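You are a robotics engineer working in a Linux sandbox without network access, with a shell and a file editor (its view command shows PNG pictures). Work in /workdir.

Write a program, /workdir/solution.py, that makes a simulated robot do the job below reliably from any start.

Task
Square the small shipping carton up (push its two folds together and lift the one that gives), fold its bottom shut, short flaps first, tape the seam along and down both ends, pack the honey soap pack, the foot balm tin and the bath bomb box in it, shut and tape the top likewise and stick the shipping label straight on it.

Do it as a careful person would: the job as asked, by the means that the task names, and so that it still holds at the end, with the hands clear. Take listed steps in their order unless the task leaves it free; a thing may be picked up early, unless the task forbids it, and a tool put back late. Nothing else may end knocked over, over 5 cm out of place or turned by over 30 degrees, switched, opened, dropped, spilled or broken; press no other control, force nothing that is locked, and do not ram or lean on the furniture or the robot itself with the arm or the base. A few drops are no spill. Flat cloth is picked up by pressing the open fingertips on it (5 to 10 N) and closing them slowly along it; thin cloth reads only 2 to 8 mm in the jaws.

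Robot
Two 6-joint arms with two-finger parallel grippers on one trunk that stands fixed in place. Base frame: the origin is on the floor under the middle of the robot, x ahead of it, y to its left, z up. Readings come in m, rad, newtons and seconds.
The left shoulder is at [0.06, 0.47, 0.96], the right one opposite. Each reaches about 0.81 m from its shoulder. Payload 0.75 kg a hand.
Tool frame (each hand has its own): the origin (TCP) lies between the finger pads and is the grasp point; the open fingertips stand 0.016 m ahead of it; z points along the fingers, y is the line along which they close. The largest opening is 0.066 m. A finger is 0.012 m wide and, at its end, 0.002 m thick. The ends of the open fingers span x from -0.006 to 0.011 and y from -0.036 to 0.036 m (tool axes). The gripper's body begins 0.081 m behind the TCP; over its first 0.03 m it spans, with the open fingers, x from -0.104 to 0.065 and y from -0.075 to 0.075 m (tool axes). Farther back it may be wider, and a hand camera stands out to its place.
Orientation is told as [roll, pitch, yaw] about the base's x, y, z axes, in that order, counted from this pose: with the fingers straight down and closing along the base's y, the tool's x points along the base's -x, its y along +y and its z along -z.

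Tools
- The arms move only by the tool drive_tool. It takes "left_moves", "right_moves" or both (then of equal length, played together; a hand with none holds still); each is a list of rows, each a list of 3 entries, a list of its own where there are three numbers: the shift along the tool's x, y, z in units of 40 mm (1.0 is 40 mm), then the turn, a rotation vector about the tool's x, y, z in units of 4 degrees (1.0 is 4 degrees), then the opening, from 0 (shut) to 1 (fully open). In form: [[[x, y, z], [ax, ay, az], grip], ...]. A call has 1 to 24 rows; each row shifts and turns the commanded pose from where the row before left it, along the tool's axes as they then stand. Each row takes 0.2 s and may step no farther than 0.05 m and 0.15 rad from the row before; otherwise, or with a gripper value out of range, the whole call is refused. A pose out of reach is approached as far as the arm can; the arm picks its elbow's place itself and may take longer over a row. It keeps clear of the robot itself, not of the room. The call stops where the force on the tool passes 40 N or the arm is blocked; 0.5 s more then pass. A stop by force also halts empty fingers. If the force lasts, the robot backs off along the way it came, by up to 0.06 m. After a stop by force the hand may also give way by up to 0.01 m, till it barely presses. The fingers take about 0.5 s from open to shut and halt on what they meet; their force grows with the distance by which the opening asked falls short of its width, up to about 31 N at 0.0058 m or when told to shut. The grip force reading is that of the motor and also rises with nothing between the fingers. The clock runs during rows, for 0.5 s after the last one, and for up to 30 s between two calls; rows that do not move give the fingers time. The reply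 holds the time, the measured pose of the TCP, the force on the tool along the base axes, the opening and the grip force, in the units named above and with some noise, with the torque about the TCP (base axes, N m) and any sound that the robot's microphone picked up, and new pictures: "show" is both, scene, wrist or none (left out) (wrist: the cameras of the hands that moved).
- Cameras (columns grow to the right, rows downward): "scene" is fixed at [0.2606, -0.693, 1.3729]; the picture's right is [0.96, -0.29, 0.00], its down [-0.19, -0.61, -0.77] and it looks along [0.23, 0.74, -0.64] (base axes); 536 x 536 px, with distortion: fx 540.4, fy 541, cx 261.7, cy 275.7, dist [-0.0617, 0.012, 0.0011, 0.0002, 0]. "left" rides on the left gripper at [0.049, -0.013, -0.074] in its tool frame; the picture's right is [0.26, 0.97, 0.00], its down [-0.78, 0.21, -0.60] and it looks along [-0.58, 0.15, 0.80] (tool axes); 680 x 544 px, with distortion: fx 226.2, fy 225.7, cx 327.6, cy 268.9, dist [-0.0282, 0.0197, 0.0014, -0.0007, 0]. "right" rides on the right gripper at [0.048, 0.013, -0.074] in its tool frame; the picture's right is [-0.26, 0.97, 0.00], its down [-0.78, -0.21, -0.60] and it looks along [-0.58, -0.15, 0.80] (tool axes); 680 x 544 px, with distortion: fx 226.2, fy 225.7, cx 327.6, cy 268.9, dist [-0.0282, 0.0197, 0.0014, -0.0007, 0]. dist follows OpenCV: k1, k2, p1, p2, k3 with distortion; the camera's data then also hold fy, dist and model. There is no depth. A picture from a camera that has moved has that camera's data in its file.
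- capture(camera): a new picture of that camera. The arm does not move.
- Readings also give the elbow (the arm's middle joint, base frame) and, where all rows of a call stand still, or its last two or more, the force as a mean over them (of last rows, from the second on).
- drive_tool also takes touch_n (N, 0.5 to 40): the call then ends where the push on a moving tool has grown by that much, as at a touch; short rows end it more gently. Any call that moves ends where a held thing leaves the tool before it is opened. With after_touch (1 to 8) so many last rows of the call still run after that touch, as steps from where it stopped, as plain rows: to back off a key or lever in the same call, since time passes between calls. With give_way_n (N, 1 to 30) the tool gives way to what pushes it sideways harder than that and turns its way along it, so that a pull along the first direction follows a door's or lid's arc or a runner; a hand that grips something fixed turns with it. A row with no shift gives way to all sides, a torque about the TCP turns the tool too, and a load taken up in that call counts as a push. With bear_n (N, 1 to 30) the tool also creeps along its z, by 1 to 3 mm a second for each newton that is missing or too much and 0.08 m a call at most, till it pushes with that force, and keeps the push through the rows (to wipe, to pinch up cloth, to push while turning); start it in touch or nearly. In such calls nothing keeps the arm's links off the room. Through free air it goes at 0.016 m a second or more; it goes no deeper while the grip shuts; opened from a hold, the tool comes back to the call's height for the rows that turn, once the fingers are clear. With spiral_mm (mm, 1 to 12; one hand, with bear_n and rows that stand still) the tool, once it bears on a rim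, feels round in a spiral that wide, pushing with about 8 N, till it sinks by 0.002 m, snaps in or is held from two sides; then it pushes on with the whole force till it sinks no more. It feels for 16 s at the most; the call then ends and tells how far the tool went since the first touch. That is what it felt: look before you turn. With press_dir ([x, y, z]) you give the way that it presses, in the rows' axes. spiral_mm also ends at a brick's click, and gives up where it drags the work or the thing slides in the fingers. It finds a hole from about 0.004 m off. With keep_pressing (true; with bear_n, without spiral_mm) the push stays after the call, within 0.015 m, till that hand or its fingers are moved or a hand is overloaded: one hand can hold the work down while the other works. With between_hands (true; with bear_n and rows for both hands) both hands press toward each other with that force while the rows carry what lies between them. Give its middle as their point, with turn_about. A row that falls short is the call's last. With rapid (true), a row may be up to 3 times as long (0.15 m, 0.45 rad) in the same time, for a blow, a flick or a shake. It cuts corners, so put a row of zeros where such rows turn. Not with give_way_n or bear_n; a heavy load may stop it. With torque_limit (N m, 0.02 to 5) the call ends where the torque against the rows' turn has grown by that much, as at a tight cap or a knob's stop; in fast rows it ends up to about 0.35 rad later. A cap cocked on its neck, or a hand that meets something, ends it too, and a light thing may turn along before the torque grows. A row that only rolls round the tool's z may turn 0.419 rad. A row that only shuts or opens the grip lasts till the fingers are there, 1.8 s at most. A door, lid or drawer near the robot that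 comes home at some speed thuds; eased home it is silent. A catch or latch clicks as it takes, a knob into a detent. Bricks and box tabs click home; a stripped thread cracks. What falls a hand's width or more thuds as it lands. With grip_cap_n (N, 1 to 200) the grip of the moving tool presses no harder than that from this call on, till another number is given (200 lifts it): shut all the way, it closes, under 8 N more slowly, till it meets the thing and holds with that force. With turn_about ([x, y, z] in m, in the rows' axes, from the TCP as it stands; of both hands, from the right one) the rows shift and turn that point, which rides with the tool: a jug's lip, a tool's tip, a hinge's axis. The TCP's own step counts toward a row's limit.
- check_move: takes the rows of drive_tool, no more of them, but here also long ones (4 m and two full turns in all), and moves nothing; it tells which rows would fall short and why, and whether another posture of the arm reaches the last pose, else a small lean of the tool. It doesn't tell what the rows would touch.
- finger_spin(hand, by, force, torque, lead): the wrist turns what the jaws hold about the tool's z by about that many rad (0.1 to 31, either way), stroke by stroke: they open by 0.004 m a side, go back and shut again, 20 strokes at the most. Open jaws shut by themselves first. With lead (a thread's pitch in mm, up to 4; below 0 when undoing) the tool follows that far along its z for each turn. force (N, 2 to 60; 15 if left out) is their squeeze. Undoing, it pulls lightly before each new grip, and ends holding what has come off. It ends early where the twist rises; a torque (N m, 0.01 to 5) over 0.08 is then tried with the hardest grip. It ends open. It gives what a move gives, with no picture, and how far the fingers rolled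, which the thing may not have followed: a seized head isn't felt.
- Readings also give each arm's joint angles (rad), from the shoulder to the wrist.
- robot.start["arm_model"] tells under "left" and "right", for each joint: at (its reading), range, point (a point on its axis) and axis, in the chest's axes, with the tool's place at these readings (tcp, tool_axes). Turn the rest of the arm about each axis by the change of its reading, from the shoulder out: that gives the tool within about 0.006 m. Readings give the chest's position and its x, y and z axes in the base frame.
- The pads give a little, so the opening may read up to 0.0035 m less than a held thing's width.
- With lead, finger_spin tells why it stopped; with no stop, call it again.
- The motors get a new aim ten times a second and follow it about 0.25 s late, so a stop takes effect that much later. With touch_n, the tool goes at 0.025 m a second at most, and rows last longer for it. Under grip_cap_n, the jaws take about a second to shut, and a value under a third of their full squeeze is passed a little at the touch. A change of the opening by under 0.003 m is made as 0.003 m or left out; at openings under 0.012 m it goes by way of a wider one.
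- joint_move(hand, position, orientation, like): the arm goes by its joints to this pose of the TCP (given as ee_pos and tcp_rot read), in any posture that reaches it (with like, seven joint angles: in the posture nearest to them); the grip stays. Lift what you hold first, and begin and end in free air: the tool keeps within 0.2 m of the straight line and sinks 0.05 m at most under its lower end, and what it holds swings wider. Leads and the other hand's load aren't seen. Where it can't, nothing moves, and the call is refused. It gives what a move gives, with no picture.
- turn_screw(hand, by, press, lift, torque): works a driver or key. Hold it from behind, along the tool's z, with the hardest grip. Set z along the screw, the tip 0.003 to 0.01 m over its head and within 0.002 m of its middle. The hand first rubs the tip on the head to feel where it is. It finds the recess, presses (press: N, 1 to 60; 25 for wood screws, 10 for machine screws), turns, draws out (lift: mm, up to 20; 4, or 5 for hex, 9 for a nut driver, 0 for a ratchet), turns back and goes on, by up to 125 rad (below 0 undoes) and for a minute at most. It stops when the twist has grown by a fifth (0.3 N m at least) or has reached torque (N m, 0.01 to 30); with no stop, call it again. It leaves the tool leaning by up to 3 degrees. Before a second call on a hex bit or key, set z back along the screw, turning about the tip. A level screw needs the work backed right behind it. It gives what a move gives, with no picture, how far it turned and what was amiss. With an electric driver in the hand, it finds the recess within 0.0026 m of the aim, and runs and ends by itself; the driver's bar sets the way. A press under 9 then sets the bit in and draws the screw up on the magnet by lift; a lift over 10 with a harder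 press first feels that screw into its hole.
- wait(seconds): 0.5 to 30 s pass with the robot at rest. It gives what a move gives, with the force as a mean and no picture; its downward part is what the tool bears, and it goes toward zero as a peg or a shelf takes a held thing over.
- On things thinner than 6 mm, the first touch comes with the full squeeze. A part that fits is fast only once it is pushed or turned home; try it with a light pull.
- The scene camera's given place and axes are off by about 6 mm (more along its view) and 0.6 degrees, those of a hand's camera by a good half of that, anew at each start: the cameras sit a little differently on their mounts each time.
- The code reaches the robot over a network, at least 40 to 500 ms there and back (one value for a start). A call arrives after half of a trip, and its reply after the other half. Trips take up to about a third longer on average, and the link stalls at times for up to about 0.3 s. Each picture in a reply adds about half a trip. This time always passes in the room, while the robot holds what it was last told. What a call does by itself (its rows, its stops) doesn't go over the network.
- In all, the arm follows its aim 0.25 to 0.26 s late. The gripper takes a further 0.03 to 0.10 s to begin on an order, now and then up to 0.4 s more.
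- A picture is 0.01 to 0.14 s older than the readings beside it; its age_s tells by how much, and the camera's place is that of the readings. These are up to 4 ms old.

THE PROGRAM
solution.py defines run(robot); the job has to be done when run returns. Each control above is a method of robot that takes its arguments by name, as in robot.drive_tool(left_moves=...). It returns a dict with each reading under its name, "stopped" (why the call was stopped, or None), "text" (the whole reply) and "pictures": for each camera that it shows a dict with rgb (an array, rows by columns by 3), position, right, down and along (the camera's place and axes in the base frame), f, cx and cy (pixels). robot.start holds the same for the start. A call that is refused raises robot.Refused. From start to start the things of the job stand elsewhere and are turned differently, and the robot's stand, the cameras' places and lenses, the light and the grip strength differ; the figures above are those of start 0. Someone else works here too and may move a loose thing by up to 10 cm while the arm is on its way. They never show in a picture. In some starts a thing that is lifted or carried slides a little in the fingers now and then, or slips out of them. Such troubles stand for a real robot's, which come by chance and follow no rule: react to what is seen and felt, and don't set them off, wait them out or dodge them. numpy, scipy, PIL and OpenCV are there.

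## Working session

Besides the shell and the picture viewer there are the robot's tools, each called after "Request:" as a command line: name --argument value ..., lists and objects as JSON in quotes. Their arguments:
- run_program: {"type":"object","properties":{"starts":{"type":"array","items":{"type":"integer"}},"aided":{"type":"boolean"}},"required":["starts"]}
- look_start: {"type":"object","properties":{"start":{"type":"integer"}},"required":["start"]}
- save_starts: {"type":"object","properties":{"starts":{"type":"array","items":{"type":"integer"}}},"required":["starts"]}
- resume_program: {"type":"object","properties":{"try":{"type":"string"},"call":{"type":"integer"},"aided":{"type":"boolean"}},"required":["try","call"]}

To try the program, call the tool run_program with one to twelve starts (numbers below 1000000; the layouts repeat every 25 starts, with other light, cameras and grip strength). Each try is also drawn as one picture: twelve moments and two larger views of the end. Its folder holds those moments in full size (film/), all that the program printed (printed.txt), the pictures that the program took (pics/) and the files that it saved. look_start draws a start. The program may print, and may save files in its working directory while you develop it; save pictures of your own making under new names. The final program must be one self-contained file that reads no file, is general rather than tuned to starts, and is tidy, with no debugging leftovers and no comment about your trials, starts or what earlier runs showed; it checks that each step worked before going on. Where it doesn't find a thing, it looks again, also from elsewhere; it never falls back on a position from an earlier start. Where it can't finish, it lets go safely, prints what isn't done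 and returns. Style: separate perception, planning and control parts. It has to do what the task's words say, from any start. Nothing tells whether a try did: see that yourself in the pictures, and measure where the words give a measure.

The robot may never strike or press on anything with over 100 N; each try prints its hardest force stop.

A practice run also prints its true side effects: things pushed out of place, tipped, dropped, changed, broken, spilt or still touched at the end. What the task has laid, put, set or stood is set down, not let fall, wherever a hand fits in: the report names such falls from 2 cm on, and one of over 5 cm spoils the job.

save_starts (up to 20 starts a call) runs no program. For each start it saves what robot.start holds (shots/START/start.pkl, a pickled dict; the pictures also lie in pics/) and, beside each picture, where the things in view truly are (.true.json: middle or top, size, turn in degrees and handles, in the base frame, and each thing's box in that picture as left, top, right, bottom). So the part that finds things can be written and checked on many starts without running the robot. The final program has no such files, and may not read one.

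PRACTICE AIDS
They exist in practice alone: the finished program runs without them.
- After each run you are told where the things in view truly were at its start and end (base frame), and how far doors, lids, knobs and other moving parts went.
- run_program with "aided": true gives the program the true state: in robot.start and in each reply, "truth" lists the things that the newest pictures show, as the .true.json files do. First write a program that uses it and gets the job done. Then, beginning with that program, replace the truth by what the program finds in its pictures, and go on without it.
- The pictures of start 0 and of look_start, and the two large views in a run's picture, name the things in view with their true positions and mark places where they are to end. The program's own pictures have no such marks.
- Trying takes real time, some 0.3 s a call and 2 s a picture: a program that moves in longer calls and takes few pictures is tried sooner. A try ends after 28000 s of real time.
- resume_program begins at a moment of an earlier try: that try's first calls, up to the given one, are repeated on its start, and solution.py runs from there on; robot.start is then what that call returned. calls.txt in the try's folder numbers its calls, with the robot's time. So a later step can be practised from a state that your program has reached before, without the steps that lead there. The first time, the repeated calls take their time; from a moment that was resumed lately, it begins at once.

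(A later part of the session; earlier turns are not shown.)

```bash
cd /workdir && cat src/d_ways.py
```

```text
from c_see import *

# ======================================================================
# Planning: the ways of the hands for each piece of work
#
# A way is a list of poses that begins in free air. Where a piece of work
# can be done in several ways, they come in the order of preference.
# ======================================================================

PINCH_OPENING = 0.036
GUN_HANG = 51.2 * DEG
GUN_GRIP = np.array([-0.195, 0.033, -0.007])
ROLLER_IN_HAND = np.array([0.164, 0.032, 0.119])
ROLLER_RADIUS = 0.012
GUN_HANDLE = 0.02
TURNING_AXIS = -0.028
LABEL_ASIDE = 0.035
LABEL_HANG = 33


def ramp(value, *points):
    """Piecewise linear through (value, result) points."""
    return np.interp(value, *zip(*points))


def steps(first, last, size):
    return np.linspace(first, last, 1 + max(1, int(np.ceil(abs(last - first) / size))))


def carry(thing, goal, lift, flip=np.zeros(3)):
    """A thing's places as it is lifted, turned by flip about its own axes, and set down at the goal."""
    yaw = azimuth_of((goal.R @ (thing.R @ turn(flip)).T)[:, 0]) * DEG
    shift = goal.middle - thing.middle
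    size = max(np.linalg.norm(shift) / 0.06, abs(yaw) / 0.3, np.linalg.norm(flip) / 0.3, 1)
    aloft = [thing.centred(thing.middle + f * shift, about_z(f * yaw) @ thing.R @ turn(f * flip)) for f in steps(0, 1, 1 / size)]
    return [thing] + [place.resting(TABLE + lift) for place in aloft[:-1] + [goal]] + [goal]


def holding(grip, places):
    """The poses of a hand that keeps its grip on a thing through its places."""
    return [grip.carried(places[0], place) for place in places]


def bracing(pose, way):
    """The poses of a hand that stays where it is and takes up the level pushes of the other hand's way."""
    return [pose.but(push=pose.push - other.push * (1, 1, 0)) for other in way]


def watch_ways(hand, point):
    """Where a hand's camera has a point in the part of its picture that the fingers leave free."""
    toward = azimuth_of(point - SHOULDER[hand])
    for distance, elevation, swerve in itertools.product((0.22, 0.3), (58, 45, 72), (0, 25, -25)):
        yield [Pose(point, aim(toward + SIDE[hand] * swerve, elevation), OPEN).back(distance)]


def twins(good):
    """The good with its axes turned in each way that leaves its shape as it is."""
    return [good.at(good.p, good.R @ about_z(a * DEG)) for a in range(0, 360, good.symmetry or 30)]


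def grip_on(good, tilt):
    """A grip across the top of one of the goods, along its y, with the wrist tilted toward its x."""
    R = good.R @ axes(-np.sin(tilt * DEG) * X - np.cos(tilt * DEG) * Z, X)
    return tip_at(good.p + (good.shape[..., 2].max() - 0.015) * good.R[:, 2], R, np.ptp(good.shape[..., 1]) + 0.004)


def transfer_way(grip, places):
    """Come from above, take a thing through its places, and leave upward."""
    way = holding(grip, places)
    return [grip.but(0.06 * Z, OPEN), grip.but(width=OPEN)] + way[1:] + [way[-2].but(0.02 * Z)]


def slots(carton, good, arrangement):
    """Places for one of the goods in the carton, out of the short flaps' sweep, and the grips that fit in there.

    The hand leans toward the carton's middle, both across and along the seam.
    """
    end, side = arrangement
    for along, across in {SOAP.name: ((-0.03, -0.027), (-0.03, 0.027)), TIN.name: ((0.03, -0.033 * side),),
                          BOMB.name: ((0.028, 0.033 * side),)}[good.name]:
        R = carton.R @ about_y(-np.sign(end * along) * 5 * DEG) @ about_z(-np.sign(across) * 90 * DEG)
        goal = good.centred(carton.middle + carton.R @ (end * along, across, 0), R).resting(TABLE + 2 * CARD + 0.006)
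        yield goal, grip_on(goal, 20)


def drag_ways(places):
    """Slide the flat carton under the pressed tips of the open fingers."""
    carton = places[0]
    for along, yaw in itertools.product((0.0, 0.05, -0.05), (0, 90, -90, 180)):
        point = np.append((carton.middle + along * carton.R[:, 0])[:2], TABLE + 2 * CARD + 0.002)
        yield transfer_way(tip_at(point, aim(carton.azimuth + 90 + yaw, 90), OPEN), places)


def stop_pose(carton, elevation):
    """The left fingertips on the table, against the lying carton's near fold."""
    c, s = np.cos(elevation * DEG), np.sin(elevation * DEG)
    point = carton.p - (LENGTH / 2 + CARD * np.sin(carton.fold * DEG) + 0.011 * s) * carton.R[:, 0]
    return tip_at(np.append(point[:2], TABLE + 0.006 * c), aim(carton.azimuth, elevation), OPEN, -4 * Z)


def stop_way(carton):
    outside = stop_pose(carton, 70 if carton.fold < 45 else 50).but(-0.005 * carton.R[:, 0], push=(0, 0, 0))
    return [outside.but(0.035 * Z), outside]


def stop_leaving_way(carton):
    """The stop at the upright near wall, and its way out from under that wall before it leans over."""
    stop, seam = stop_pose(carton.bent(0, 90), 50), carton.R[:, 0]
    return [stop, stop.but(-0.015 * seam + 0.03 * Z, push=(0, 0, 0)), stop.but(-0.12 * seam + 0.16 * Z, push=(0, 0, 0))]


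def far_fold(carton, fold):
    """Where the far and the left wall of the lying carton meet when it is opened to an angle."""
    return carton.p + carton.R @ (LENGTH / 2 * X + WIDTH * heading(fold))


def opening_way(carton):
    """Push the far fold toward the near one and lift it, so that the creases give and it stays a little open."""
    seam, R = carton.R[:, 0], aim(carton.azimuth + 180, 50)

    def pose(fold, force):
        return tip_at(far_fold(carton, fold) + 0.0035 * seam - 0.005 * Z, R, OPEN, -force * seam)

    outside, leaving = pose(2, 0).but(0.012 * seam), pose(22, 0).but(0.025 * seam)
    return ([outside.but(0.035 * Z), outside, pose(2, 11).but(push=-11 * seam - 2 * Z)]
            + [pose(a, ramp(a, (25, 11), (60, 7))) for a in (5, 10, 20, 30, 45, 60, 45, 30)] + [pose(24, 2), leaving])


def straddle_pose(carton, fold, push=(0, 0)):
    """The right hand astride the far fold, one finger on the far wall and one on the left wall."""
    seam = carton.R[:, 0]
    place = far_fold(carton, fold) - ramp(fold, (70, 0.03), (92, 0.022), (135, 0.002)) * seam + 0.007 * Z
    return Pose(place, aim(carton.azimuth + 180, 70, 90), OPEN, -push[0] * seam - push[1] * Z)


def bending_ways(carton):
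    """The three parts of opening the carton wide: half way, to square, and beyond so that it comes back square."""
    seam, start = carton.R[:, 0], min(carton.fold, 85)
    beside = straddle_pose(carton, start).but(0.02 * seam + 0.003 * Z)
    half = [beside.but(0.04 * Z), beside] + [straddle_pose(carton, a, (4, 0)) for a in steps(start, max(start, 50), 10)]
    square = [straddle_pose(carton, a, (5, ramp(a, (75, 0), (92, 12)))) for a in steps(max(start, 50), 92, 10)]
    beyond = [straddle_pose(carton, a, (ramp(a, (110, 2), (135, 4)), ramp(a, (92, 12), (110, 8), (137, 13))))
              for a in steps(92, 137, 10)]
    return half, square, beyond + [straddle_pose(carton, 135).but(0.02 * Z), straddle_pose(carton, 120).but(0.07 * Z)]


def pinch_ways(carton, side, places=(0.0,), tilts=(0, 20, -20, 35, -35)):
    """Onto a flap's free edge, at a place along its hinge."""
    hinge, along, _ = carton.hinge(side)
    outward, _ = carton.flap_axes(side, carton.flap(side))
    for tilt, place, facing in itertools.product(np.array(tilts) * DEG, places, (1, -1)):
        R = axes(np.sin(tilt) * along - np.cos(tilt) * outward, facing * along)
        grip = Pose(hinge + 0.06 * outward + place * along, R, PINCH_OPENING)
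        yield [grip.but(0.04 * outward), grip]


def lugging_way(pinch, places):
    """Pinch a flap and take the carton through its places by it."""
    return pinch[:1] + holding(pinch[1], places) + [pinch[0].carried(places[0], places[-1])]


def shaping_ways(shapes, side):
    """Pinch a flap and keep hold of it while the carton goes through these shapes."""
    for ways in zip(*(pinch_ways(shape, side) for shape in shapes)):
        yield ways[0][:1] + [way[1] for way in ways] + ways[-1][:1]


def corner_ways(places, hand, elevations, height, force):
    """The open fingertips astride an upright corner, so that two hands hold the shut carton along its diagonal."""
    side = SIDE[hand]
    point = side * ((LENGTH / 2 + CARD) * X - (WIDTH / 2 + CARD) * Y + OPEN / 2 * heading(125)) + height * Z

    def pose(place, elevation, facing, gap=0.0):
        ahead, tips = side * place.R @ heading(145), facing * place.R @ heading(55)
        down = np.tan(elevation * DEG) * (tips * tips[2] - Z)
        return tip_at(place.middle + place.R @ point - (gap + 0.008 * np.sin(np.arctan(np.linalg.norm(down)))) * ahead,
                      axes(ahead + down, cross(tips, ahead + down)), OPEN, (gap == 0) * force * side * place.R @ heading(162))

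    for how in itertools.product(elevations, (1, -1)):
        first, last = ([pose(place, *how, 0.04).but(0.04 * Z), pose(place, *how, 0.008)] for place in (places[0], places[-1]))
        yield first + [pose(place, *how) for place in places] + last[::-1]


def turning_places(carton, sense):
    """The carton's places as it is lifted off its open flaps, turned over about its diagonal and set down."""
    axis = Pose(carton.middle + TURNING_AXIS * Z, np.eye(3))
    places = [carton.carried(axis, Pose(np.append(axis.p[:2], TABLE + 0.18), turn(sense * a * carton.R @ heading(145))))
              for a in steps(0, np.pi, 0.3)]
    return [carton] + places + [places[-1].resting(TABLE + 0.002)]


def finger_on_flap(carton, side, angle, radius, elevation, lean, facing):
    """A fingertip just over a flap's outer face. The hand comes from outside and leans along the hinge."""
    hinge, along, out = carton.hinge(side)
    outward, face = carton.flap_axes(side, angle)
    ahead = -np.cos(elevation * DEG) * out - np.sin(elevation * DEG) * Z
    R = axes(np.cos(lean * DEG) * ahead - np.sin(lean * DEG) * along, facing * along)
    return tip_at(hinge + radius * outward + 0.003 * face, R), R[:, 1] * np.sign(-R[:, 1] @ out)


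def hook_ways(carton, side):
    """Bend a short flap far into the carton with the outer finger's pad, so that it stays level."""
    _, along, out = carton.hinge(side)
    for facing in (1, -1):
        way = []
        for a in steps(min(carton.flap(side), 80) - 12, 162, 15):
            elevation = ramp(a, (0, 70), (45, 75), (90, 85), (135, 88), (160, 98))
            pose, inward = finger_on_flap(carton, side, a, ramp(a, (30, 0.064), (90, 0.052)), elevation, 28 * facing, facing)
            aside = ramp(a, (20, 0.015), (70, 0.038)) * facing * along
            force = ramp(a, (0, 0), (15, 8), (30, 8), (50, 2), (100, 0), (162, -5))
            way.append(pose.but(0.015 * inward - aside, 0.03, -force * out))
        yield [way[0].back(0.03)] + way


def fork_pose(carton, side, place, width, *finger):
    pose, inward = finger_on_flap(carton, side, *finger)
    return pose.but(place * carton.R[:, 0] - width / 2 * inward, width)


def fork_ways(carton, side, place):
    """Fold a long flap down with the upper finger; the lower one ends against the wall."""
    out = carton.wall(side)[2]
    for lean, facing in itertools.product((0, 20, -20, 35, -35), (1, -1)):
        way = [fork_pose(carton, side, place, ramp(a, (-30, 0.03), (30, OPEN)), a, ramp(a, (30, 0.064), (90, 0.053)),
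                         ramp(a, (-45, 25), (0, 35), (90, 55)), lean, facing)
               .but(push=-ramp(a, (0, 1), (15, 8), (30, 8), (80, 0)) * out)
               for a in steps(min(carton.flap(side), 60) - 15, 90, 15)]
        yield [way[0].but(0.01 * out + 0.02 * Z)] + way


def steady_ways(carton):
    """Hold the shut carton by its left top edge, clear of the tape."""
    out = carton.wall(LEFT)[2]
    for lean, place, facing in itertools.product((0, 20, 35), (0.04, 0.0), (1, -1)):
        pose = fork_pose(carton, LEFT, place, 0.045, 90, 0.032, 48, lean, facing)
        yield [pose.but(0.02 * out + 0.04 * Z), pose.but(0.01 * out + 0.02 * Z), pose]


def seam_point(carton, along=0.0, across=0.0, up=0.0):
    """A point counted from the middle of the shut flaps' outer face."""
    return carton.middle + carton.R @ np.array([along, across, HINGE_HEIGHT[RIGHT] + CARD / 2 + up])


def hold_ways(carton):
    """Close both long flaps with one finger on each, near the end where the tape arrives last."""
    seam = carton.R[:, 0]
    for lean, facing in itertools.product((0.0, 0.15, 0.3), (-1, 1)):
        way = [tip_at(seam_point(carton, -0.07, 0, 0.064 * np.cos(a * DEG)),
                      axes(ramp(a, (50, lean + 0.3), (80, lean)) * seam - Z, facing * seam),
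                      min(OPEN, 2 * (0.079 - 0.064 * np.sin(a * DEG)))) for a in steps(45, 90, 10)]
        yield [way[0].back(0.04)] + way


def gun_ways(gun):
    """Onto the lying gun's handle from above, and up until the gun hangs free."""
    for swerve in (0, 6, -6, 12, -12):
        grip = Pose(gun.p + gun.R @ GUN_GRIP, axes(-Z, gun.R @ heading(swerve)), 0.046)
        yield [grip.but(0.07 * Z), grip, grip.but(0.08 * Z), grip.but(0.26 * Z)]


def gun_in_hand():
    """The tape gun in tool axes, as it hangs from a hand that took it from above."""
    nose = np.array([np.sin(GUN_HANG), 0, np.cos(GUN_HANG)])
    return GUN.at(ROLLER_IN_HAND, np.stack([nose, -Y, cross(nose, -Y)], 1))


def tape_ways(carton, gun):
    """The four parts of a taping stroke from the far to the near end, for a gun given in tool axes."""
    seam, end = carton.R[:, 0], LENGTH / 2 + CARD + ROLLER_RADIUS

    def roller(along, up, lean, push=(0, 0)):
        c, s = np.cos(lean * DEG), np.sin(lean * DEG)
        nose, roll = s * seam - c * Z, c * seam + s * Z
        R = np.stack([nose, roll, cross(nose, roll)], 1) @ gun.R.T
        return Pose(seam_point(carton, along, 0, up) - R @ gun.p, R, 0.0, push[0] * seam + push[1] * Z)

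    far = [roller(end + 0.025, -0.03, -5).but(-0.03 * carton.across), roller(end + 0.015, -0.047, -10),
           roller(end, -0.047, -10, (-5.5, 0)), roller(end, -0.012, -10, (-5.5, 0)), roller(end, -0.002, -10, (-4, 0))]
    onto = [roller(end, 0.016, -8), roller(0.108, 0.018, -8), roller(0.105, ROLLER_RADIUS, -5, (0, -8)),
            roller(0.055, ROLLER_RADIUS, 0, (0, -8))]
    along = [roller(0.02, ROLLER_RADIUS, 5, (0, -7)), roller(-0.02, ROLLER_RADIUS, 10, (0, -7)),
             roller(-0.107, ROLLER_RADIUS, 10, (0, -7))]
    near = [roller(-0.107, 0.02, 35), roller(-end - 0.01, 0.02, 50), roller(-end - 0.01, -0.01, 53),
            roller(-end, -0.01, 53, (5, 0)), roller(-end, -0.06, 53, (5, 0)), roller(-0.15, -0.06, 40),
            roller(-0.18, -0.03, 25), roller(-0.19, 0.04, 10)]
    return far, onto, along, near


def peeling_ways(label):
    """Onto the label's free end, and up and over the feeder so that it peels off."""
    ahead = label.R[:, 0]
    for elevation, roll in itertools.product((20, 30), (-90, 90)):
        grip = Pose(label.p - 0.055 * ahead + 0.005 * Z, aim(azimuth_of(ahead), elevation, roll), 0.024)
        yield ([grip.but(-0.035 * ahead + 0.04 * Z), grip.but(-0.03 * ahead + 0.012 * Z), grip]
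               + [grip.but(x * ahead + z * Z) for x, z in ((0.002, 0.015), (0.012, 0.04), (0.025, 0.07), (0.025, 0.1), (0, 0.15))])


def label_in_hand(grip):
    """The peeled label in tool axes, for a grip with the jaws' y up or down."""
    droop = 13 * DEG * np.sign(-grip.R[2, 1])
    ahead = np.cos(droop) * Z + np.sin(droop) * Y
    return LABEL.at(0.055 * ahead, np.stack([ahead, X, cross(ahead, X)], 1))


def label_place(carton):
    """The label as it is to lie on the carton: along the seam, on the left flap."""
    return LABEL.at(seam_point(carton, 0, LABEL_ASIDE), carton.R)


def laying_ways(carton):
    """Touch down with the hanging label's far end, lower the held end round it, and draw the fingers out."""
    seam, end = carton.R[:, 0], label_place(carton).p + 0.057 * carton.R[:, 0]
    for roll in (-90, 90):
        arc = [Pose(end + 0.111 * (np.sin(a * DEG) * Z - np.cos(a * DEG) * seam) + 0.002 * Z, aim(carton.azimuth, 20, roll), 0.0)
               for a in steps(LABEL_HANG, 6, 9)]
        loose = arc[-1].but(0.004 * Z, 0.012)
        yield [arc[0].but(0.04 * Z)] + arc + [loose, loose.but(-0.04 * seam + 0.006 * Z), loose.but(-0.05 * seam + 0.07 * Z)]


def dabbing_ways(carton, places):
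    """The shut fingertips over places along the label, and down on each."""
    label = label_place(carton)
    for elevation, swerve, roll in itertools.product((60, 48), (20, 0, 40), (0, 180, 90, -90)):
        R = aim(carton.azimuth + 90 + swerve, elevation, roll)
        spots = [tip_at(label.p + label.R @ (along, across, 0.003), R, 0.0) for along, across in places]
        yield [spots[0].but(0.05 * Z)] + [spot.but(lift * Z) for spot in spots for lift in (0.014, 0.0, 0.014)]
```

```bash
cd /workdir && cat src/d_plan.py
```

```text
from d_ways import *

# ======================================================================
# Planning: postures, ways through free air and choice among ways of working
# ======================================================================

AMPLE = 0.012
ENOUGH = 0.005
PACKING_LIFT = 0.185
DABS = ((0.03, 0), (0.0, 0), (-0.025, 0), (-0.048, 0), (0.048, 0))
ARRANGEMENTS = list(itertools.product((1, -1), repeat=2))
REST = np.array([5.0, -25.0, 110.0, 0.0, 85.0, -60.0]) * DEG
SURVEY = np.array([[45, 15, 85, 5, 60, 10], [70, -10, 100, -20, 70, 115], [65, 10, 110, -40, 80, -25],
                   [75, -20, 145, 85, -35, 90], [45, 15, 100, 160, -40, -5], [15, 0, 110, -155, -50, -20],
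                   [35, 25, 70, -160, -90, 15], [-10, -5, 120, 0, 65, -90]]) * DEG


def leeway(qs):
    """How far a series of postures keeps from joint limits, jumps, a straight wrist and the own forearm, in m."""
    limits = 0.1 * np.minimum(qs - JOINT_MIN, JOINT_MAX - qs).min()
    smooth = 0.03 * (1.5 - np.abs(np.diff(qs, axis=0)).max(initial=0))
    straight = 0.1 * (np.abs(qs[:, 4]).min() - 0.06)
    cramped = 0.1 * (2.2 - np.abs(qs[:, 4]) - 0.45 * np.maximum(0, np.sign(qs[:, 4]) * -np.cos(qs[:, 5]))).min()
    return min(limits, smooth, straight, cramped)


def sweep(linkage, first, last, width, held):
    """The blocks of an arm, and of what it holds, on the way from one posture to another."""
    found = []
    for q in np.linspace(first, last, 2 + int(np.abs(last - first).max() / (5 * DEG))):
        pose = linkage.forward(q)
        found += [arm_blocks(linkage, q, width), pose.p + held @ pose.R.T]
    return np.concatenate(found)


def halts(linkage, first, last):
    """Postures that cut a swing into pieces over which the hand keeps near a straight line."""
    places = np.array([linkage.forward(q).p for q in np.linspace(first, last, 9)])
    stray = np.linalg.norm(places - np.linspace(places[0], places[-1], 9), axis=1).max()
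    if stray < 0.14 and places[:, 2].min() > places[[0, -1], 2].min() - 0.03:
        return [last]
    middle = (first + last) / 2
    return halts(linkage, first, middle) + halts(linkage, middle, last)


def ways_out(linkage, q):
    """Postures above and behind a posture, by way of which it may be left or reached."""
    pose = linkage.forward(q)
    poses = [pose.but(0.06 * Z), pose.but(0.14 * Z), pose.back(0.06), pose.back(0.06).but(0.1 * Z)]
    found = [other for other in (linkage.nearest(p, q) for p in poses) if other is not None and np.abs(other - q).max() < 1.5]
    return [q] + found + [q - np.array([0, 0.35, 0, 0, 0, 0]), np.concatenate([[q[0] / 2, -0.3, 1.45], q[3:]])]


def route(linkage, start, goal, width, obstacles, held=NOTHING):
    """Postures by which the arm swings clear of the obstacles from one posture to another."""
    outs, ins = ways_out(linkage, start), ways_out(linkage, goal)
    paths = [[start, a, b, goal] for a in outs for b in ins]
    paths += [[start, a, middle, b, goal] for a in outs for b in ins for middle in (outs[-1], ins[-1])]
    paths.sort(key=lambda path: sum(0.3 + np.abs((b - a) * (2, 2, 2, 1, 1, 0.5)).max()
                                    for a, b in zip(path, path[1:]) if a is not b))
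    known = {}

    def room(a, b):
        if (id(a), id(b)) not in known:
            known[id(a), id(b)] = clearance(sweep(linkage, a, b, width, held), obstacles)
        return known[id(a), id(b)]

    tightest = min(room(start, start), room(goal, goal))
    for wanted in (0.025, 0.012, 0.004):
        for path in paths:
            if all(room(a, b) >= min(wanted, room(a, a) - 0.002, room(b, b) - 0.002) and room(b, b) >= min(wanted, tightest)
                   for a, b in zip(path, path[1:])):
                return [q for a, b in zip(path, path[1:]) if a is not b for q in halts(linkage, a, b)]
    raise Failed("no free way for the arm")


class Stroke:
    """A way that a hand can follow: its postures, the blocks of the arm at each, and the least room it leaves.

    The partner is the other hand's stroke, and the places are those of the thing that is moved.
    """

    def __init__(self, room, hand=None, way=None, postures=None, blocks=None, partner=None, places=()):
        self.room, self.hand, self.way = room, hand, way
        self.postures, self.blocks, self.partner, self.places = postures, blocks, partner, places

    @property
    def hands(self):
        return {self.hand} | (set() if self.partner is None else self.partner.hands)

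    @property
    def swept(self):
        return np.concatenate([self.blocks.reshape(-1, 8, 3), NOTHING if self.partner is None else self.partner.swept]
                              + [place.blocks() for place in self.places])


def best(strokes, wanted=AMPLE):
    """The first stroke with the room that is wanted, or else the one with the most."""
    top = Stroke(-1.0)
    for stroke in strokes:
        top = max(top, stroke, key=lambda one: one.room)
        if top.room >= wanted:
            break
    return top


class Planner:
    """Chooses among ways, and chooses where the carton is to stand for them."""

    def __init__(self, world):
        self.world = world
        self.linkage = {hand: world.rig.linkage(hand) for hand in HANDS}
        self.fixed = np.concatenate([TRUNK, world.leaflet.blocks(), world.feeder.blocks()])
        self.gun = world.things[GUN.name].bulk()
        self.floor = -1.0

    def strokes(self, hand, ways, near=NOTHING, partner=None, together=False, held=NOTHING, others=NOTHING, places=()):
        """Strokes along the ways. The fingers may touch what is near; the partner moves along or has ended its way."""
        linkage, near, others = self.linkage[hand], np.concatenate([near, TABLE_TOP]), np.concatenate([self.fixed, others])
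        for way in ways:
            slack = min([AMPLE if partner is None else partner.room] + [linkage.slack(pose) for pose in way])
            if slack <= max(self.floor, 0.0):
                yield Stroke(slack - AMPLE)
                continue
            for qs in np.unwrap([linkage.postures(pose) for pose in way], axis=0).swapaxes(0, 1):
                room = min(slack, leeway(qs))
                if room <= max(self.floor, 0.0):
                    yield Stroke(room - AMPLE)
                    continue
                bodies = np.array([body_blocks(linkage, q) for q in qs])
                blocks = np.concatenate([bodies, [np.concatenate([finger_blocks(p), p.p + held @ p.R.T]) for p in way]], 1)
                room = min(room, clearance(blocks.reshape(-1, 8, 3), others, AMPLE),
                           clearance(bodies.reshape(-1, 8, 3), near, AMPLE) + 0.008)
                if places and room > self.floor:
                    room = min(room, clearance(np.concatenate([place.blocks() for place in places]), self.fixed, AMPLE) + 0.002)
                if partner is not None and room > self.floor:
                    pairs = zip(blocks, partner.blocks) if together else [(blocks.reshape(-1, 8, 3), partner.blocks[-1])]
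                    room = min([room] + [clearance(a, b, 0.025) - 0.005 for a, b in pairs])
                yield Stroke(room, hand, way, qs, blocks, partner, places)

    def pair(self, first, second):
        """The best stroke of those that second gives for each of the first strokes as its partner."""
        return best(stroke for one in first
                    for stroke in (second(one) if one.room > max(self.floor, 0.0) else [one]))

    def both(self, left_ways, right_ways, places):
        """The right hand's stroke, with the left hand's as its partner that moves along."""
        right_ways = list(right_ways)
        return self.pair(self.strokes("left", left_ways, others=self.gun, places=places),
                         lambda left: self.strokes("right", right_ways, NOTHING, left, True, others=self.gun, places=places))

    def watch(self, hand, point, obstacles):
        return best(self.strokes(hand, watch_ways(hand, point), others=obstacles + 0.03 * Z))

    def putting(self, hand, grip, lift, obstacles=NOTHING):
        return best(self.strokes(hand, [[grip.but(lift * Z), grip]], others=obstacles))

    def transfer(self, good, goals, lift, obstacles):
        """The stroke that takes one of the goods to the first goal, given with its grip, that a hand can bring it to."""
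        picks = {}

        def strokes():
            for (goal, grip), hand in ((pair, hand) for pair in itertools.islice(goals, 400) for hand in HANDS):
                if self.putting(hand, grip, lift, obstacles).room <= 0:
                    continue
                for k, twin in sorted(enumerate(twins(good)), key=lambda one: -one[1].R[:, 0] @ goal.R[:, 0]):
                    pick = grip.carried(goal, twin)
                    key = hand, k, round(pick.R[2, 0], 2)
                    if key not in picks:
                        picks[key] = self.putting(hand, pick.but(width=OPEN), lift, obstacles).room
                    if picks[key] > 0:
                        places = carry(twin, goal, lift)
                        yield from self.strokes(hand, [transfer_way(pick, places)], others=obstacles, places=places)

        return best(strokes(), ENOUGH)

    def arranging(self, carton, arrangement):
        """The room that the left hand has to bring the goods into the carton in an arrangement."""
        return min(max(self.putting("left", grip, PACKING_LIFT).room for _, grip in slots(carton, good, arrangement))
                   for good in GOODS)

    def arrangement(self, carton):
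        return max(ARRANGEMENTS, key=lambda one: self.arranging(carton, one))

    def packing(self, carton):
        yield Stroke(self.arranging(carton, self.arrangement(carton)))

    def packing_in(self, good, carton, arrangement, others=NOTHING):
        return self.transfer(good, slots(carton, good, arrangement), PACKING_LIFT, np.concatenate([carton.blocks(), others]))

    def parking(self, good, taken, carton):
        """Free places, each with its grips, from which one of the goods can be packed into a carton later."""
        spots = sorted(itertools.product(np.arange(0.22, 0.62, 0.025), np.arange(-0.1, 0.55, 0.025)),
                       key=lambda spot: np.hypot(spot[0] - 0.38, spot[1] - 0.4))
        taken, arrangement = np.concatenate([self.fixed, taken]), self.arrangement(carton)
        for spot in map(np.array, spots):
            goal = good.centred(spot, about_z(azimuth_of(SHOULDER["left"][:2] - spot) * DEG)).resting(TABLE + 0.002)
            if (self.world.margin(goal.blocks()) > 0.02 and clearance(goal.blocks(), taken) > 0.025
                    and self.packing_in(goal, carton, arrangement).room > ENOUGH):
                yield from ((twin, grip_on(twin, tilt)) for tilt in (0, 20, -20, -38) for twin in twins(goal))

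    def drag(self, carton, goal):
        places = carry(carton, goal, 0.0)
        return best(stroke for hand in HANDS[::-1] for stroke in self.strokes(hand, drag_ways(places), others=self.gun, places=places))

    def opening(self, carton):
        """The right hand's stroke that first opens the flat carton, with the left hand's stop as its partner."""
        return self.pair(self.strokes("left", [stop_way(carton)]),
                         lambda stop: self.strokes("right", [opening_way(carton)], partner=stop, others=self.gun))

    def bending(self, carton):
        """The right hand's stroke that opens the carton wide, with the left hand's stop as its partner."""
        stop = best(self.strokes("left", [stop_way(carton) + stop_leaving_way(carton)]))
        stroke = best(self.strokes("right", [sum(bending_ways(carton), [])], others=self.gun))
        stroke.partner, stroke.room = stop, min(stroke.room, stop.room)
        return stroke

    def lugging(self, carton, *goals, lift=0.0, flip=np.zeros(3)):
        """The stroke of a hand that takes the carton by a flap to the first of the goals that it can."""
        blocks, pinches = carton.blocks(), []
        for hand, side in (("left", NEAR), ("right", FAR), ("left", LEFT), ("right", RIGHT)):
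            for way in pinch_ways(carton, side, (0.0, 0.025, -0.025), (0, 20, -20, 35, -35, 48, -48)):
                if (abs(carton.flap(side)) < 20 and best(self.strokes(hand, [way])).room > max(self.floor, 0.0)
                        and clearance(way[1].p + HAND_BODY @ way[1].R.T, blocks, 0.01) > 0.003):
                    pinches.append((hand, way))
        return best((stroke for goal in goals if pinches for places in [carry(carton, goal, lift, flip)] for hand, way in pinches
                     for stroke in self.strokes(hand, [lugging_way(way, places)], places=places)), 0.008)

    def caging(self, carton, goal):
        """Both hands slide the shut carton to a goal."""
        places = carry(carton, goal, 0.0)
        return self.both(*(corner_ways(places, hand, (45, 30, 60), 0.005, 7) for hand in HANDS), places)

    def moving(self, carton, goal):
        """The stroke that brings the carton to a goal, or else the first of two that do."""
        mover = self.drag if carton.flat else self.caging if carton.shut else self.lugging
        direct = mover(carton, goal)
        if direct.room > ENOUGH / 2:
            return direct
        for x, y, share in itertools.product((0, -0.03, -0.06, -0.09, 0.04), (0, 0.06, -0.06), (0.5, 0, 1)):
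            via = carton.placed((carton.middle + goal.middle) / 2 + (x, y, 0),
                                carton.azimuth + share * (goal.azimuth - carton.azimuth))
            if self.footing(via) > 0:
                first = mover(carton, via)
                if first.room > ENOUGH / 2 and mover(via, goal).room > ENOUGH / 2:
                    return first
        return direct

    def shaping(self, shapes, left, right):
        """Both hands pinch opposite flaps and take the carton through these shapes."""
        return self.both(shaping_ways(shapes, left), shaping_ways(shapes, right), shapes)

    def truing(self, carton):
        return self.shaping([carton, carton.bent(0, 94).centred(carton.middle)], NEAR, FAR)

    def splaying(self, carton):
        start = carton.flap([LEFT, RIGHT])
        return self.shaping([carton.folded([LEFT, RIGHT], start + f * (-75 - start)) for f in steps(0, 1, 0.2)], LEFT, RIGHT)

    def turning(self, carton):
        """Both hands squeeze the carton and turn it over."""
        return best(self.both(*(corner_ways(places, hand, (20,), TURNING_AXIS, 12) for hand in HANDS), places)
                    for places in (turning_places(carton, sense) for sense in (1, -1)))

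    def standing_up(self, carton, station):
        """The stroke that stands the lying carton up, at its station or else somewhere near."""
        nearby = (station.placed(carton.middle + (x, y, 0), carton.azimuth + yaw)
                  for yaw, x, y in itertools.product((30, 60, 0, -30), (0, -0.05), (0.05, 0, -0.05)))
        goals = [goal for goal in (station, *nearby) if self.footing(goal) > 0]
        return self.lugging(carton, *goals, lift=0.025, flip=-np.pi / 2 * X)

    def squaring(self, carton, station):
        yield self.opening(carton)
        yield self.bending(carton.bent(0, 20))
        slid = carton.at(carton.p - 0.03 * carton.R[:, 0])
        yield Stroke(clearance(slid.bent(0, 135).blocks(), self.fixed))
        yield self.standing_up(slid.bent(0, 90), station)
        yield self.standing_up(carton.bent(0, 90), station)

    def short_flap(self, carton, side):
        """One hand pinches another flap, then the other hand hooks the short flap."""
        hand, brace = HANDS if side == NEAR else HANDS[::-1]
        hook = best(self.strokes(hand, hook_ways(carton, side)))
        if hook.room <= max(self.floor, 0.0):
            return hook
        pinches = pinch_ways(carton, FAR) if side == NEAR else pinch_ways(carton, LEFT, (0.06, 0.03, 0.0))
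        return self.pair(self.strokes(brace, pinches, carton.blocks()),
                         lambda pinch: self.strokes(hand, [hook.way], partner=pinch))

    def long_flaps(self, carton):
        """The left hand pinches its flap while the right folds the other one; then the left folds its own."""
        near = carton.folded([RIGHT, LEFT], 90).blocks()

        def at(place):
            first = self.pair(self.strokes("left", pinch_ways(carton, LEFT, (-place,)), near),
                              lambda pinch: self.strokes("right", fork_ways(carton, RIGHT, place), near, pinch))
            return self.pair([first], lambda one: self.strokes("left", fork_ways(carton, LEFT, place), near, one))

        return best(map(at, (0.0, -0.03)))

    def hold(self, carton):
        return best(self.strokes("left", hold_ways(carton), carton.folded(range(4), 90).blocks()))

    def taping(self, carton, gun):
        """The gun's stroke from the far to the near end."""
        return best(self.strokes("right", [sum(tape_ways(carton, gun), [])], carton.blocks(), held=gun.bulk()))

    def steady(self, carton, taping):
        """The left hand's stroke that holds the carton while the gun goes over its second half."""
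        return best(self.strokes("left", steady_ways(carton), carton.blocks(), others=taping.blocks[8:].reshape(-1, 8, 3)))

    def fetching(self, gun):
        return best(self.strokes("right", gun_ways(gun)))

    def peeling(self, label, carton):
        """The left hand's stroke that takes the label off the feeder, which its fingers come close to."""
        without_feeder = copy.copy(self)
        without_feeder.fixed = np.concatenate([TRUNK, self.world.leaflet.blocks()])
        return best(without_feeder.strokes("left", peeling_ways(label),
                                           self.world.feeder.blocks(), others=carton.blocks()))

    def laying(self, carton):
        """The left hand's stroke that lays the label."""
        return best(self.strokes("left", laying_ways(carton), carton.blocks()))

    def dabbing(self, carton, places, laying=None):
        """The right hand's stroke that presses the label on; the left hand may still hold it."""
        holder = NOTHING if laying is None else laying.blocks[-4:].reshape(-1, 8, 3)
        return best(self.strokes("right", dabbing_ways(carton, places), carton.blocks(), others=holder))

    def labelling(self, carton):
        laying = self.laying(carton)
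        yield laying
        yield self.dabbing(carton, DABS[:1], laying) if laying.way else laying
        yield self.dabbing(carton, DABS)
        yield self.peeling(self.world.things[LABEL.name], carton)

    def short_flaps(self, carton):
        yield self.short_flap(carton.folded(NEAR, 90), FAR)
        yield self.short_flap(carton, NEAR)

    def sealing(self, carton):
        shut = carton.folded(range(4), 90)
        taping = self.taping(shut, gun_in_hand())
        yield taping
        yield self.hold(shut)
        yield self.steady(shut, taping) if taping.way else taping
        if carton.flap(LEFT) < BENT:
            yield self.long_flaps(carton.folded([FAR, NEAR], 90))

    def closing(self, carton):
        yield from self.sealing(carton)
        yield from self.short_flaps(carton)

    def footing(self, carton):
        """The room that a standing carton has to the table's edges and to the fixed things."""
        blocks = carton.blocks()
        return min((self.world.margin(blocks[:4]) + 0.02) / 2, clearance(blocks, np.concatenate([self.fixed, self.gun]), AMPLE))

    def room_for(self, carton, work, floor=-1.0):
        """The least room in a piece of work; the count stops as soon as it is down to the floor."""
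        self.floor, room = floor, self.footing(carton)
        strokes = work(carton)
        while room > floor and (stroke := next(strokes, None)):
            room = min(room, stroke.room)
        self.floor = -1.0
        return room

    def station(self, carton, work, azimuths):
        """The carton turned and shifted to where the work has the most room, as little as is needed for that."""
        here = np.append(carton.middle[:2], carton.azimuth)
        spots = list(map(np.array, itertools.product(np.arange(0.28, 0.58, 0.04), np.arange(-0.32, 0.17, 0.04), azimuths)))
        top, room = here, self.room_for(carton, work)
        for size in (None, 0.02, 0.02, 0.01, 0.01, 0.005):
            if size:
                spots = [top + np.array(step) * (size, size, 400 * size) for step in itertools.product((-1, 0, 1), repeat=3)]
            for spot in sorted(spots, key=lambda one: np.linalg.norm((one - here) * (1, 1, 0.002))):
                if room < 0.008 and (found := self.room_for(carton.placed(spot, spot[2]), work, max(room, -0.03) + 0.0005)) > max(room, -0.03) + 0.0005:
                    top, room = spot, found
        return carton.placed(top, top[2]), room
```

```bash
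cd /workdir && cat src/e_ctl.py src/f_work.py
```

```text
from d_plan import *

# ======================================================================
# Control: soft arms with friction, driven by compensated joint aims
# ======================================================================

STIFFNESS = np.array([80.0, 240.0, 250.0, 72.0, 180.0, 31.0])
FRICTION = np.array([0.22, 0.15, 0.3, 0.15, 0.1, 0.3]) * DEG
FRICTION_PER_LOAD = np.array([0.0, 0.075, 0.03, 0.0, 0.0, 0.0]) * DEG
SAG_PER_LOAD = np.array([0.0, 0.14, 0.16, 0.0, 0.0, 0.0]) * DEG
LINK_WEIGHTS = (9.8, 9.0, 4.9)
SETTLED = np.array([0.15, 0.15, 0.25, 0.4, 0.4, 0.6]) * DEG
ROWS_PER_CALL = 24

# What a hand bears: the weight (N), and where it acts in tool axes.
GUN_HALF_LIFTED = 2.0, np.array([0.05, 0.0, 0.0])
GUN_LIFTED = 4.5, np.array([0.065, 0.0, 0.05])
GOODS_WEIGHT = 0.8


def joint_torques(points, lines, force, at):
    return (lines * np.cross(at - points, force)).sum(1)


class Arm:
    """One arm: where it is meant to be, and the command that keeps it there."""

    def __init__(self, hand, reading):
        self.hand = hand
        self.linkage = self.drawing = Linkage(hand)
        self.load = None
        self.read(reading)
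        self.rest_here(OPEN)

    def read(self, reading):
        self.q = np.delete(reading[self.hand + "_joint angles"], 2)
        self.width = reading[self.hand + "_grip_width"]
        self.force = np.array(reading[self.hand + "_ft_force"])

    def rest_here(self, width):
        self.aim, self.pose = self.q.copy(), self.now.but(width=width)
        self.sense, self.trim = np.zeros(6), np.zeros(6)
        self.sent, self.known = self.drawing.forward(self.q), False

    def calibrate(self, linkage):
        self.linkage = linkage
        self.pose = linkage.forward(self.aim).but(width=self.pose.width)

    @property
    def now(self):
        return self.linkage.forward(self.q).but(width=self.width)

    @property
    def lag(self):
        return self.pose.p - self.now.p

    def blocks(self):
        return arm_blocks(self.linkage, self.q, self.width)

    def command(self):
        """The pose to command so that the arm comes to rest at its aim and pushes as asked, and its joint angles."""
        points, lines, p, R = self.linkage.chain(self.aim)
        masses = (points[2], points[3], p - 0.11 * R[:, 2])
        own = sum(joint_torques(points, lines, -w * Z, at) * (np.arange(6) < n)
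                  for w, at, n in zip(LINK_WEIGHTS, masses, (2, 3, 6)))
        outer = joint_torques(points, lines, -self.pose.push, p)
        if self.load is not None:
            outer += joint_torques(points, lines, -self.load[0] * Z, p + R @ self.load[1])
        friction = FRICTION + FRICTION_PER_LOAD * np.abs(own + outer)
        q = self.aim - SAG_PER_LOAD * own - outer / STIFFNESS + self.sense * friction + self.trim
        return self.drawing.forward(q), q

    def advance(self, pose, q):
        step = q - self.aim
        self.sense = np.clip(self.sense + step / (0.15 * DEG), -1, 1)
        self.trim = self.trim * np.exp(-np.abs(step[:3]).sum() / 0.5)
        self.aim, self.pose = q, pose

    def row(self, pose):
        """Advance the aim to a nearby pose; the drive_tool row that does so."""
        q = self.linkage.nearest(pose, self.aim)
        if q is None or np.abs(q - self.aim).max() > 1.2:
            raise Failed(f"the {self.hand} hand cannot reach {pose.p.round(3)}")
        self.advance(pose, q)
        wanted, sent = self.command()[0], self.sent
        shift, twist = (wanted.p - sent.p) @ sent.R, turn_vector(sent.R.T @ wanted.R)
        f = min(1.0, 0.049 / (np.linalg.norm(shift) + 1e-9), 0.148 / (np.linalg.norm(twist) + 1e-9))
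        self.sent = Pose(sent.p + sent.R @ shift * f, sent.R @ turn(twist * f))
        return [(shift * f / 0.04).tolist(), (twist * f / DEG / 4).tolist(), float(np.clip(pose.width / OPEN, 0, 1))]

    def correct(self):
        """Shift the command by what the joints lack; whether any did."""
        lack = self.aim - self.q
        off = np.abs(lack) > SETTLED
        self.trim = self.trim + lack * off * np.where(lack * self.sense < 0, 0.6, 1.0)
        self.sense = np.where(off, np.sign(lack), self.sense)
        return off.any()


class Control:
    """Moves the two hands through poses."""

    def __init__(self, robot):
        self.robot = robot
        self.arm = {hand: Arm(hand, robot.start) for hand in HANDS}
        self.heard = []

    def take(self, reading, hands):
        for arm in self.arm.values():
            arm.read(reading)
        if reading.get("heard"):
            self.heard.append(str(reading["heard"]))
        if reading["stopped"]:
            for hand in hands:
                self.arm[hand].rest_here(self.arm[hand].pose.width)
            raise Failed("a move was stopped: " + reading["stopped"])

    def follow(self, step=0.02, angle=0.1, hold=0, **ways):
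        """Take the hands through equally many poses in straight pieces, and stay for so many rows."""
        ways = {hand: way if isinstance(way, list) else [way] for hand, way in ways.items()}
        before = {hand: copy.copy(self.arm[hand]) for hand in ways}
        rows = {hand: [] for hand in ways}
        try:
            for poses in zip(*ways.values()):
                pieces = {hand: (self.arm[hand].pose, pose) for hand, pose in zip(ways, poses)}
                count = max(1, *(int(np.ceil(size - 1e-6)) for a, b in pieces.values() for size in (
                    np.linalg.norm(b.p - a.p) / step, np.linalg.norm(turn_vector(a.R.T @ b.R)) / angle)))
                for hand, (a, b) in pieces.items():
                    rows[hand] += [self.arm[hand].row(a.toward(b, (i + 1) / count)) for i in range(count)]
        except Failed:
            for hand, arm in before.items():
                vars(self.arm[hand]).update(vars(arm))
            raise
        for hand in ways:
            rows[hand] += [self.arm[hand].row(self.arm[hand].pose) for _ in range(hold)]
        for first in range(0, len(rows[hand]), ROWS_PER_CALL):
            part = {hand + "_moves": moves[first:first + ROWS_PER_CALL] for hand, moves in rows.items()}
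            self.take(self.robot.drive_tool(**part), ways)

    def grip(self, **widths):
        self.follow(hold=3, **{hand: self.arm[hand].pose.but(width=width) for hand, width in widths.items()})

    def settle(self, *hands):
        """In free air, work off what sag and friction have left."""
        for _ in range(2):
            late = {hand: self.arm[hand].pose for hand in hands if self.arm[hand].correct()}
            if late:
                self.follow(hold=1, **late)

    def press(self, way_on=0.015, **pushes):
        """Go on along each push until the hand bears on something with it, by way_on at most; how far each went."""
        starts = {hand: self.arm[hand].pose for hand in pushes}
        gone = dict.fromkeys(pushes, 0.0)
        for _ in range(5):
            self.follow(hold=1, **{hand: starts[hand].but(gone[hand] * unit(push), push=push) for hand, push in pushes.items()})
            wanted = {hand: min(gone[hand] - self.arm[hand].lag @ unit(push), way_on) for hand, push in pushes.items()}
            if all(abs(wanted[hand] - gone[hand]) < 0.001 for hand in pushes):
                break
            gone = wanted
        return {hand: self.arm[hand].pose.p - starts[hand].p for hand in pushes}

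    def wait(self, seconds):
        self.take(self.robot.wait(seconds=seconds), ())

    def swing(self, hand, q):
        """Go by the joints, through free air; this also tells the robot's command afresh."""
        arm = self.arm[hand]
        before = copy.copy(arm)
        arm.trim = np.zeros(6)
        arm.advance(arm.linkage.forward(q).but(width=arm.pose.width), q)
        arm.sent, command = arm.command()
        try:
            reading = self.robot.joint_move(
                hand=hand, position=arm.sent.p.tolist(), like=np.insert(command, 2, 0.0).tolist(),
                orientation=Rotation.from_matrix(arm.sent.R @ FINGERS_DOWN).as_euler("xyz").tolist())
        except self.robot.Refused as refusal:
            vars(arm).update(vars(before))
            raise Failed(f"a move was refused: {refusal}")
        arm.known = True
        self.take(reading, [hand])

    def picture(self, camera):
        """A new picture, and the joint readings of the arm that carries its camera."""
        picture = self.robot.capture(camera=camera)["pictures"][camera]
        return picture, self.arm[camera].q.copy() if camera in HANDS else None
from e_ctl import *

# ======================================================================
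# Seeing, planning and moving together: the means that all steps share
# ======================================================================

UNSEEN = np.array([box((172, 1000), (-1000, 1000), (700, 850)), box((600, 1000), (-800, 300), (700, 1020))])
CAMERAS = ("scene",) + HANDS


class Worker:
    """Keeps track of the things, of what the hands hold (in tool axes) and of which hands must not be moved."""

    def __init__(self, robot):
        self.control, self.world, self.plan = Control(robot), World(), None
        self.arm = self.control.arm
        self.held, self.busy, self.packed = {}, set(), set()
        self.sealing_station = self.packing_station = None

    @property
    def carton(self):
        return self.world.carton

    def note(self, thing):
        self.world.things[thing.name] = thing
        return thing

    def arm_space(self, hand):
        """The blocks of an arm and of what it holds."""
        load = self.held[hand].carried(ORIGIN, self.arm[hand].now).bulk() if hand in self.held else NOTHING
        return np.concatenate([self.arm[hand].blocks(), load])

    def on_table(self, but=None):
        away = {but, LABEL.name} | {thing.name for thing in self.held.values()}
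        return np.concatenate([thing.bulk() for name, thing in self.world.things.items() if name not in away])

    def travel(self, hand, q):
        """Swing an arm through free air to a posture; the other arm gives way if it is idle."""
        arm, other = self.arm[hand], OTHER[hand]
        held = self.held[hand].bulk() if hand in self.held else NOTHING
        if other not in self.busy and clearance(sweep(arm.linkage, q, q, OPEN, held), self.arm_space(other)) < 0.015:
            self.rest(other)
        room = [UNSEEN, TRUNK[:1]] if self.plan is None else [TABLE_TOP, self.plan.fixed, self.on_table()]
        for posture in route(arm.linkage, arm.aim, q, arm.pose.width, np.concatenate(room + [self.arm_space(other)]), held):
            self.control.swing(hand, posture)

    def rest(self, *hands):
        for hand in hands:
            if np.abs(self.arm[hand].aim - REST).max() > 0.01:
                self.travel(hand, REST)

    def look(self, *cameras):
        self.control.wait(0.5)
        return [self.world.view(camera, *self.control.picture(camera)) for camera in cameras]

    def looks_around(self, hands):
        """Views from one survey posture after another."""
        for q in SURVEY:
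            for hand in hands:
                self.travel(hand, q)
                yield from self.look(hand)
                self.rest(hand) if self.plan else None

    def survey(self):
        """Look at the table from many sides, to correct the arms and cameras and to find everything."""
        self.rest(*HANDS)
        views = self.look(*CAMERAS)
        for hand in HANDS:
            views += self.looks_around([hand])
            self.rest(hand)
        missing = self.world.survey(views)
        if missing:
            raise Failed("not found: " + ", ".join(missing))
        self.plan = Planner(self.world)
        for hand in HANDS:
            self.arm[hand].calibrate(self.plan.linkage[hand])
        self.choose_stations()

    def choose_stations(self):
        tube = Carton().bent(0, 90).standing(np.array([0.39, -0.06]), -35)
        self.sealing_station = self.plan.station(tube, self.plan.sealing, (-25, -35, -45))[0]
        open_box = self.sealing_station.folded(range(4), 90).upended().folded([RIGHT, LEFT], SPLAYED)
        self.packing_station = self.plan.station(open_box, self.plan.packing, (-45, -30, -15))[0]

    def watch(self, point):
        """Views of a point from the scene camera and from both hands, the idle ones brought up to it."""
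        for hand in HANDS:
            if hand not in self.busy and hand not in self.held:
                stroke = self.plan.watch(hand, point, np.concatenate([self.on_table(), self.arm_space(OTHER[hand])]))
                if stroke.room > 0:
                    self.begin(stroke, settle=False)
        return self.look(*CAMERAS)

    def find(self, *guesses):
        """A thing that is expected in one of these states, looked for from more and more places."""
        views = self.watch(self.note(guesses[0]).middle)
        more = self.looks_around([hand for hand in HANDS if hand not in self.busy and hand not in self.held])
        while (found := locate(guesses, views)) is None:
            added = list(itertools.islice(more, 2))
            if not added:
                raise Failed(f"the {guesses[0].name} is not to be found")
            views += added
        return self.note(found)

    def begin(self, stroke, settle=True):
        """Bring the hands to where a stroke and its partner begin."""
        if stroke.partner is not None and stroke.partner.hand not in self.busy:
            self.begin(stroke.partner)
            if stroke.partner.partner is not None:
                return
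        hand, arm, start = stroke.hand, self.arm[stroke.hand], stroke.way[0]
        if np.abs(arm.aim - stroke.postures[0]).max() > 0.15 or not arm.known:
            self.travel(hand, stroke.postures[0])
        self.control.follow(**{hand: start.but(width=arm.pose.width if hand in self.held else None)})
        if settle:
            self.control.settle(hand)

    def make_way(self, stroke):
        """Get the goods and an idle arm out of the space that a stroke needs."""
        if stroke.room <= 0:
            raise Failed("the work is out of reach")
        swept = stroke.swept
        for good in GOODS:
            if (good.name not in self.packed and good.name not in [place.name for place in stroke.places]
                    and clearance(self.world.things[good.name].blocks(), swept) < 0.008):
                self.park(good.name, swept)
        self.rest(*(hand for hand in HANDS if hand not in stroke.hands | self.busy
                    and clearance(self.arm_space(hand), swept) < 0.025))

    def ready(self, name, planning):
        """Bring the hands to the start of a stroke on a thing, and correct the stroke by a look from there."""
        for _ in range(4):
            thing = self.world.things[name]
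            stroke = planning(thing)
            self.make_way(stroke)
            self.begin(stroke)
            seen = confirm(thing, self.look(*CAMERAS))
            if seen is None:
                self.find(thing)
            elif (stroke := planning(self.note(seen))).room > 0:
                self.begin(stroke)
                return stroke
        raise Failed(f"the {name} does not stay in reach")

    def follow(self, stroke, part, **options):
        """Take a hand along a part of its stroke, and its partner along the same part."""
        self.control.follow(**{one.hand: one.way[part] for one in (stroke, stroke.partner) if one}, **options)

    def take(self, name, planning):
        """Grip one of the goods and lift it; the stroke that goes on from there."""
        stroke = self.ready(name, planning)
        hand, (_, grip, lifted) = stroke.hand, stroke.way[:3]
        self.control.follow(step=0.01, **{hand: grip})
        self.control.grip(**{hand: 0.0})
        self.check_grip(hand, lifted.width - 0.004)
        self.held[hand] = stroke.places[0].carried(grip, ORIGIN)
        self.arm[hand].load = GOODS_WEIGHT, np.zeros(3)
        return stroke

    def check_grip(self, hand, width):
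        if not -0.006 < self.arm[hand].width - width < 0.004:
            raise Failed(f"the {hand} hand does not hold what it should")

    def let_go(self, hand, width):
        self.control.grip(**{hand: width})
        self.held.pop(hand, None)
        self.arm[hand].load = None

    def move_good(self, name, planning):
        stroke = self.take(name, planning)
        hand, way = stroke.hand, stroke.way
        self.control.follow(**{hand: [pose.but(width=0.0) for pose in way[2:-2]]})
        self.check_grip(hand, way[-1].width - 0.004)
        self.control.settle(hand)
        self.control.follow(step=0.01, **{hand: way[-2].but(width=0.0)})
        self.let_go(hand, way[-1].width + 0.003)
        self.control.follow(**{hand: way[-1].but(width=way[-1].width + 0.003)})
        return self.note(stroke.places[-1])

    def park(self, name, taken):
        """Put one of the goods aside on the table."""
        def planning(good):
            others = self.on_table(but=name)
            spots = self.plan.parking(good, np.concatenate([taken, others]), self.packing_station)
            return self.plan.transfer(good, spots, 0.06, others)

        self.find(self.move_good(name, planning).resting())

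    def pinch(self, *strokes):
        """Close the hands on the flaps that they stand over."""
        self.control.follow(step=0.01, **{stroke.hand: stroke.way[1] for stroke in strokes})
        self.control.grip(**{stroke.hand: 0.0 for stroke in strokes})

    def lug(self, stroke):
        """Move the carton, or its flaps, by one pinch or by two."""
        strokes = [one for one in (stroke, stroke.partner) if one]
        self.pinch(*strokes)
        self.control.follow(step=0.012, angle=0.06, hold=2,
                            **{one.hand: [pose.but(width=0.0) for pose in one.way[2:-1]] for one in strokes})
        self.control.grip(**{one.hand: PINCH_OPENING for one in strokes})
        self.follow(stroke, -1)

    def drag(self, stroke):
        hand, way = stroke.hand, stroke.way
        self.control.follow(step=0.01, **{hand: way[1]})
        found = self.control.press(**{hand: -7 * Z})[hand]
        pull = 3 * (way[-2].p - way[1].p) / max(0.02, np.linalg.norm(way[-2].p - way[1].p))
        self.control.follow(step=0.01, angle=0.04, **{hand: [pose.but(found, push=pull - 7 * Z) for pose in way[2:-1]]})
        self.control.follow(**{hand: self.arm[hand].now.but(0.05 * Z, OPEN)})

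    def clamp(self, stroke):
        """Move the shut carton between the two hands."""
        self.follow(stroke, slice(1, 3), step=0.008, hold=2)
        self.follow(stroke, slice(3, -2), step=0.012, angle=0.07, hold=1)
        self.follow(stroke, slice(-2, None), step=0.01)

    def bring(self, azimuths, *works):
        """Move the carton until the first of these pieces of work that has room anywhere can be done where it is."""
        for work in works:
            if self.plan.room_for(self.carton, work) > ENOUGH:
                return
            goal, room = self.plan.station(self.carton, work, azimuths)
            if room > ENOUGH:
                break
        self.bring_to(goal, work, room)

    def bring_to(self, goal, work, room):
        """Move the carton toward a goal until a piece of work has nearly the room that it has there."""
        for _ in range(6):
            if self.plan.room_for(self.carton, work) > max(0.0, min(ENOUGH, room - 0.003)):
                return
            stroke = self.ready("carton", lambda carton: self.plan.moving(carton, goal))
            (self.drag if self.carton.flat else self.clamp if self.carton.shut else self.lug)(stroke)
            self.find(stroke.places[-1], self.carton)
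        if self.plan.room_for(self.carton, work) <= 0:
            raise Failed("the carton cannot be brought into reach")
```

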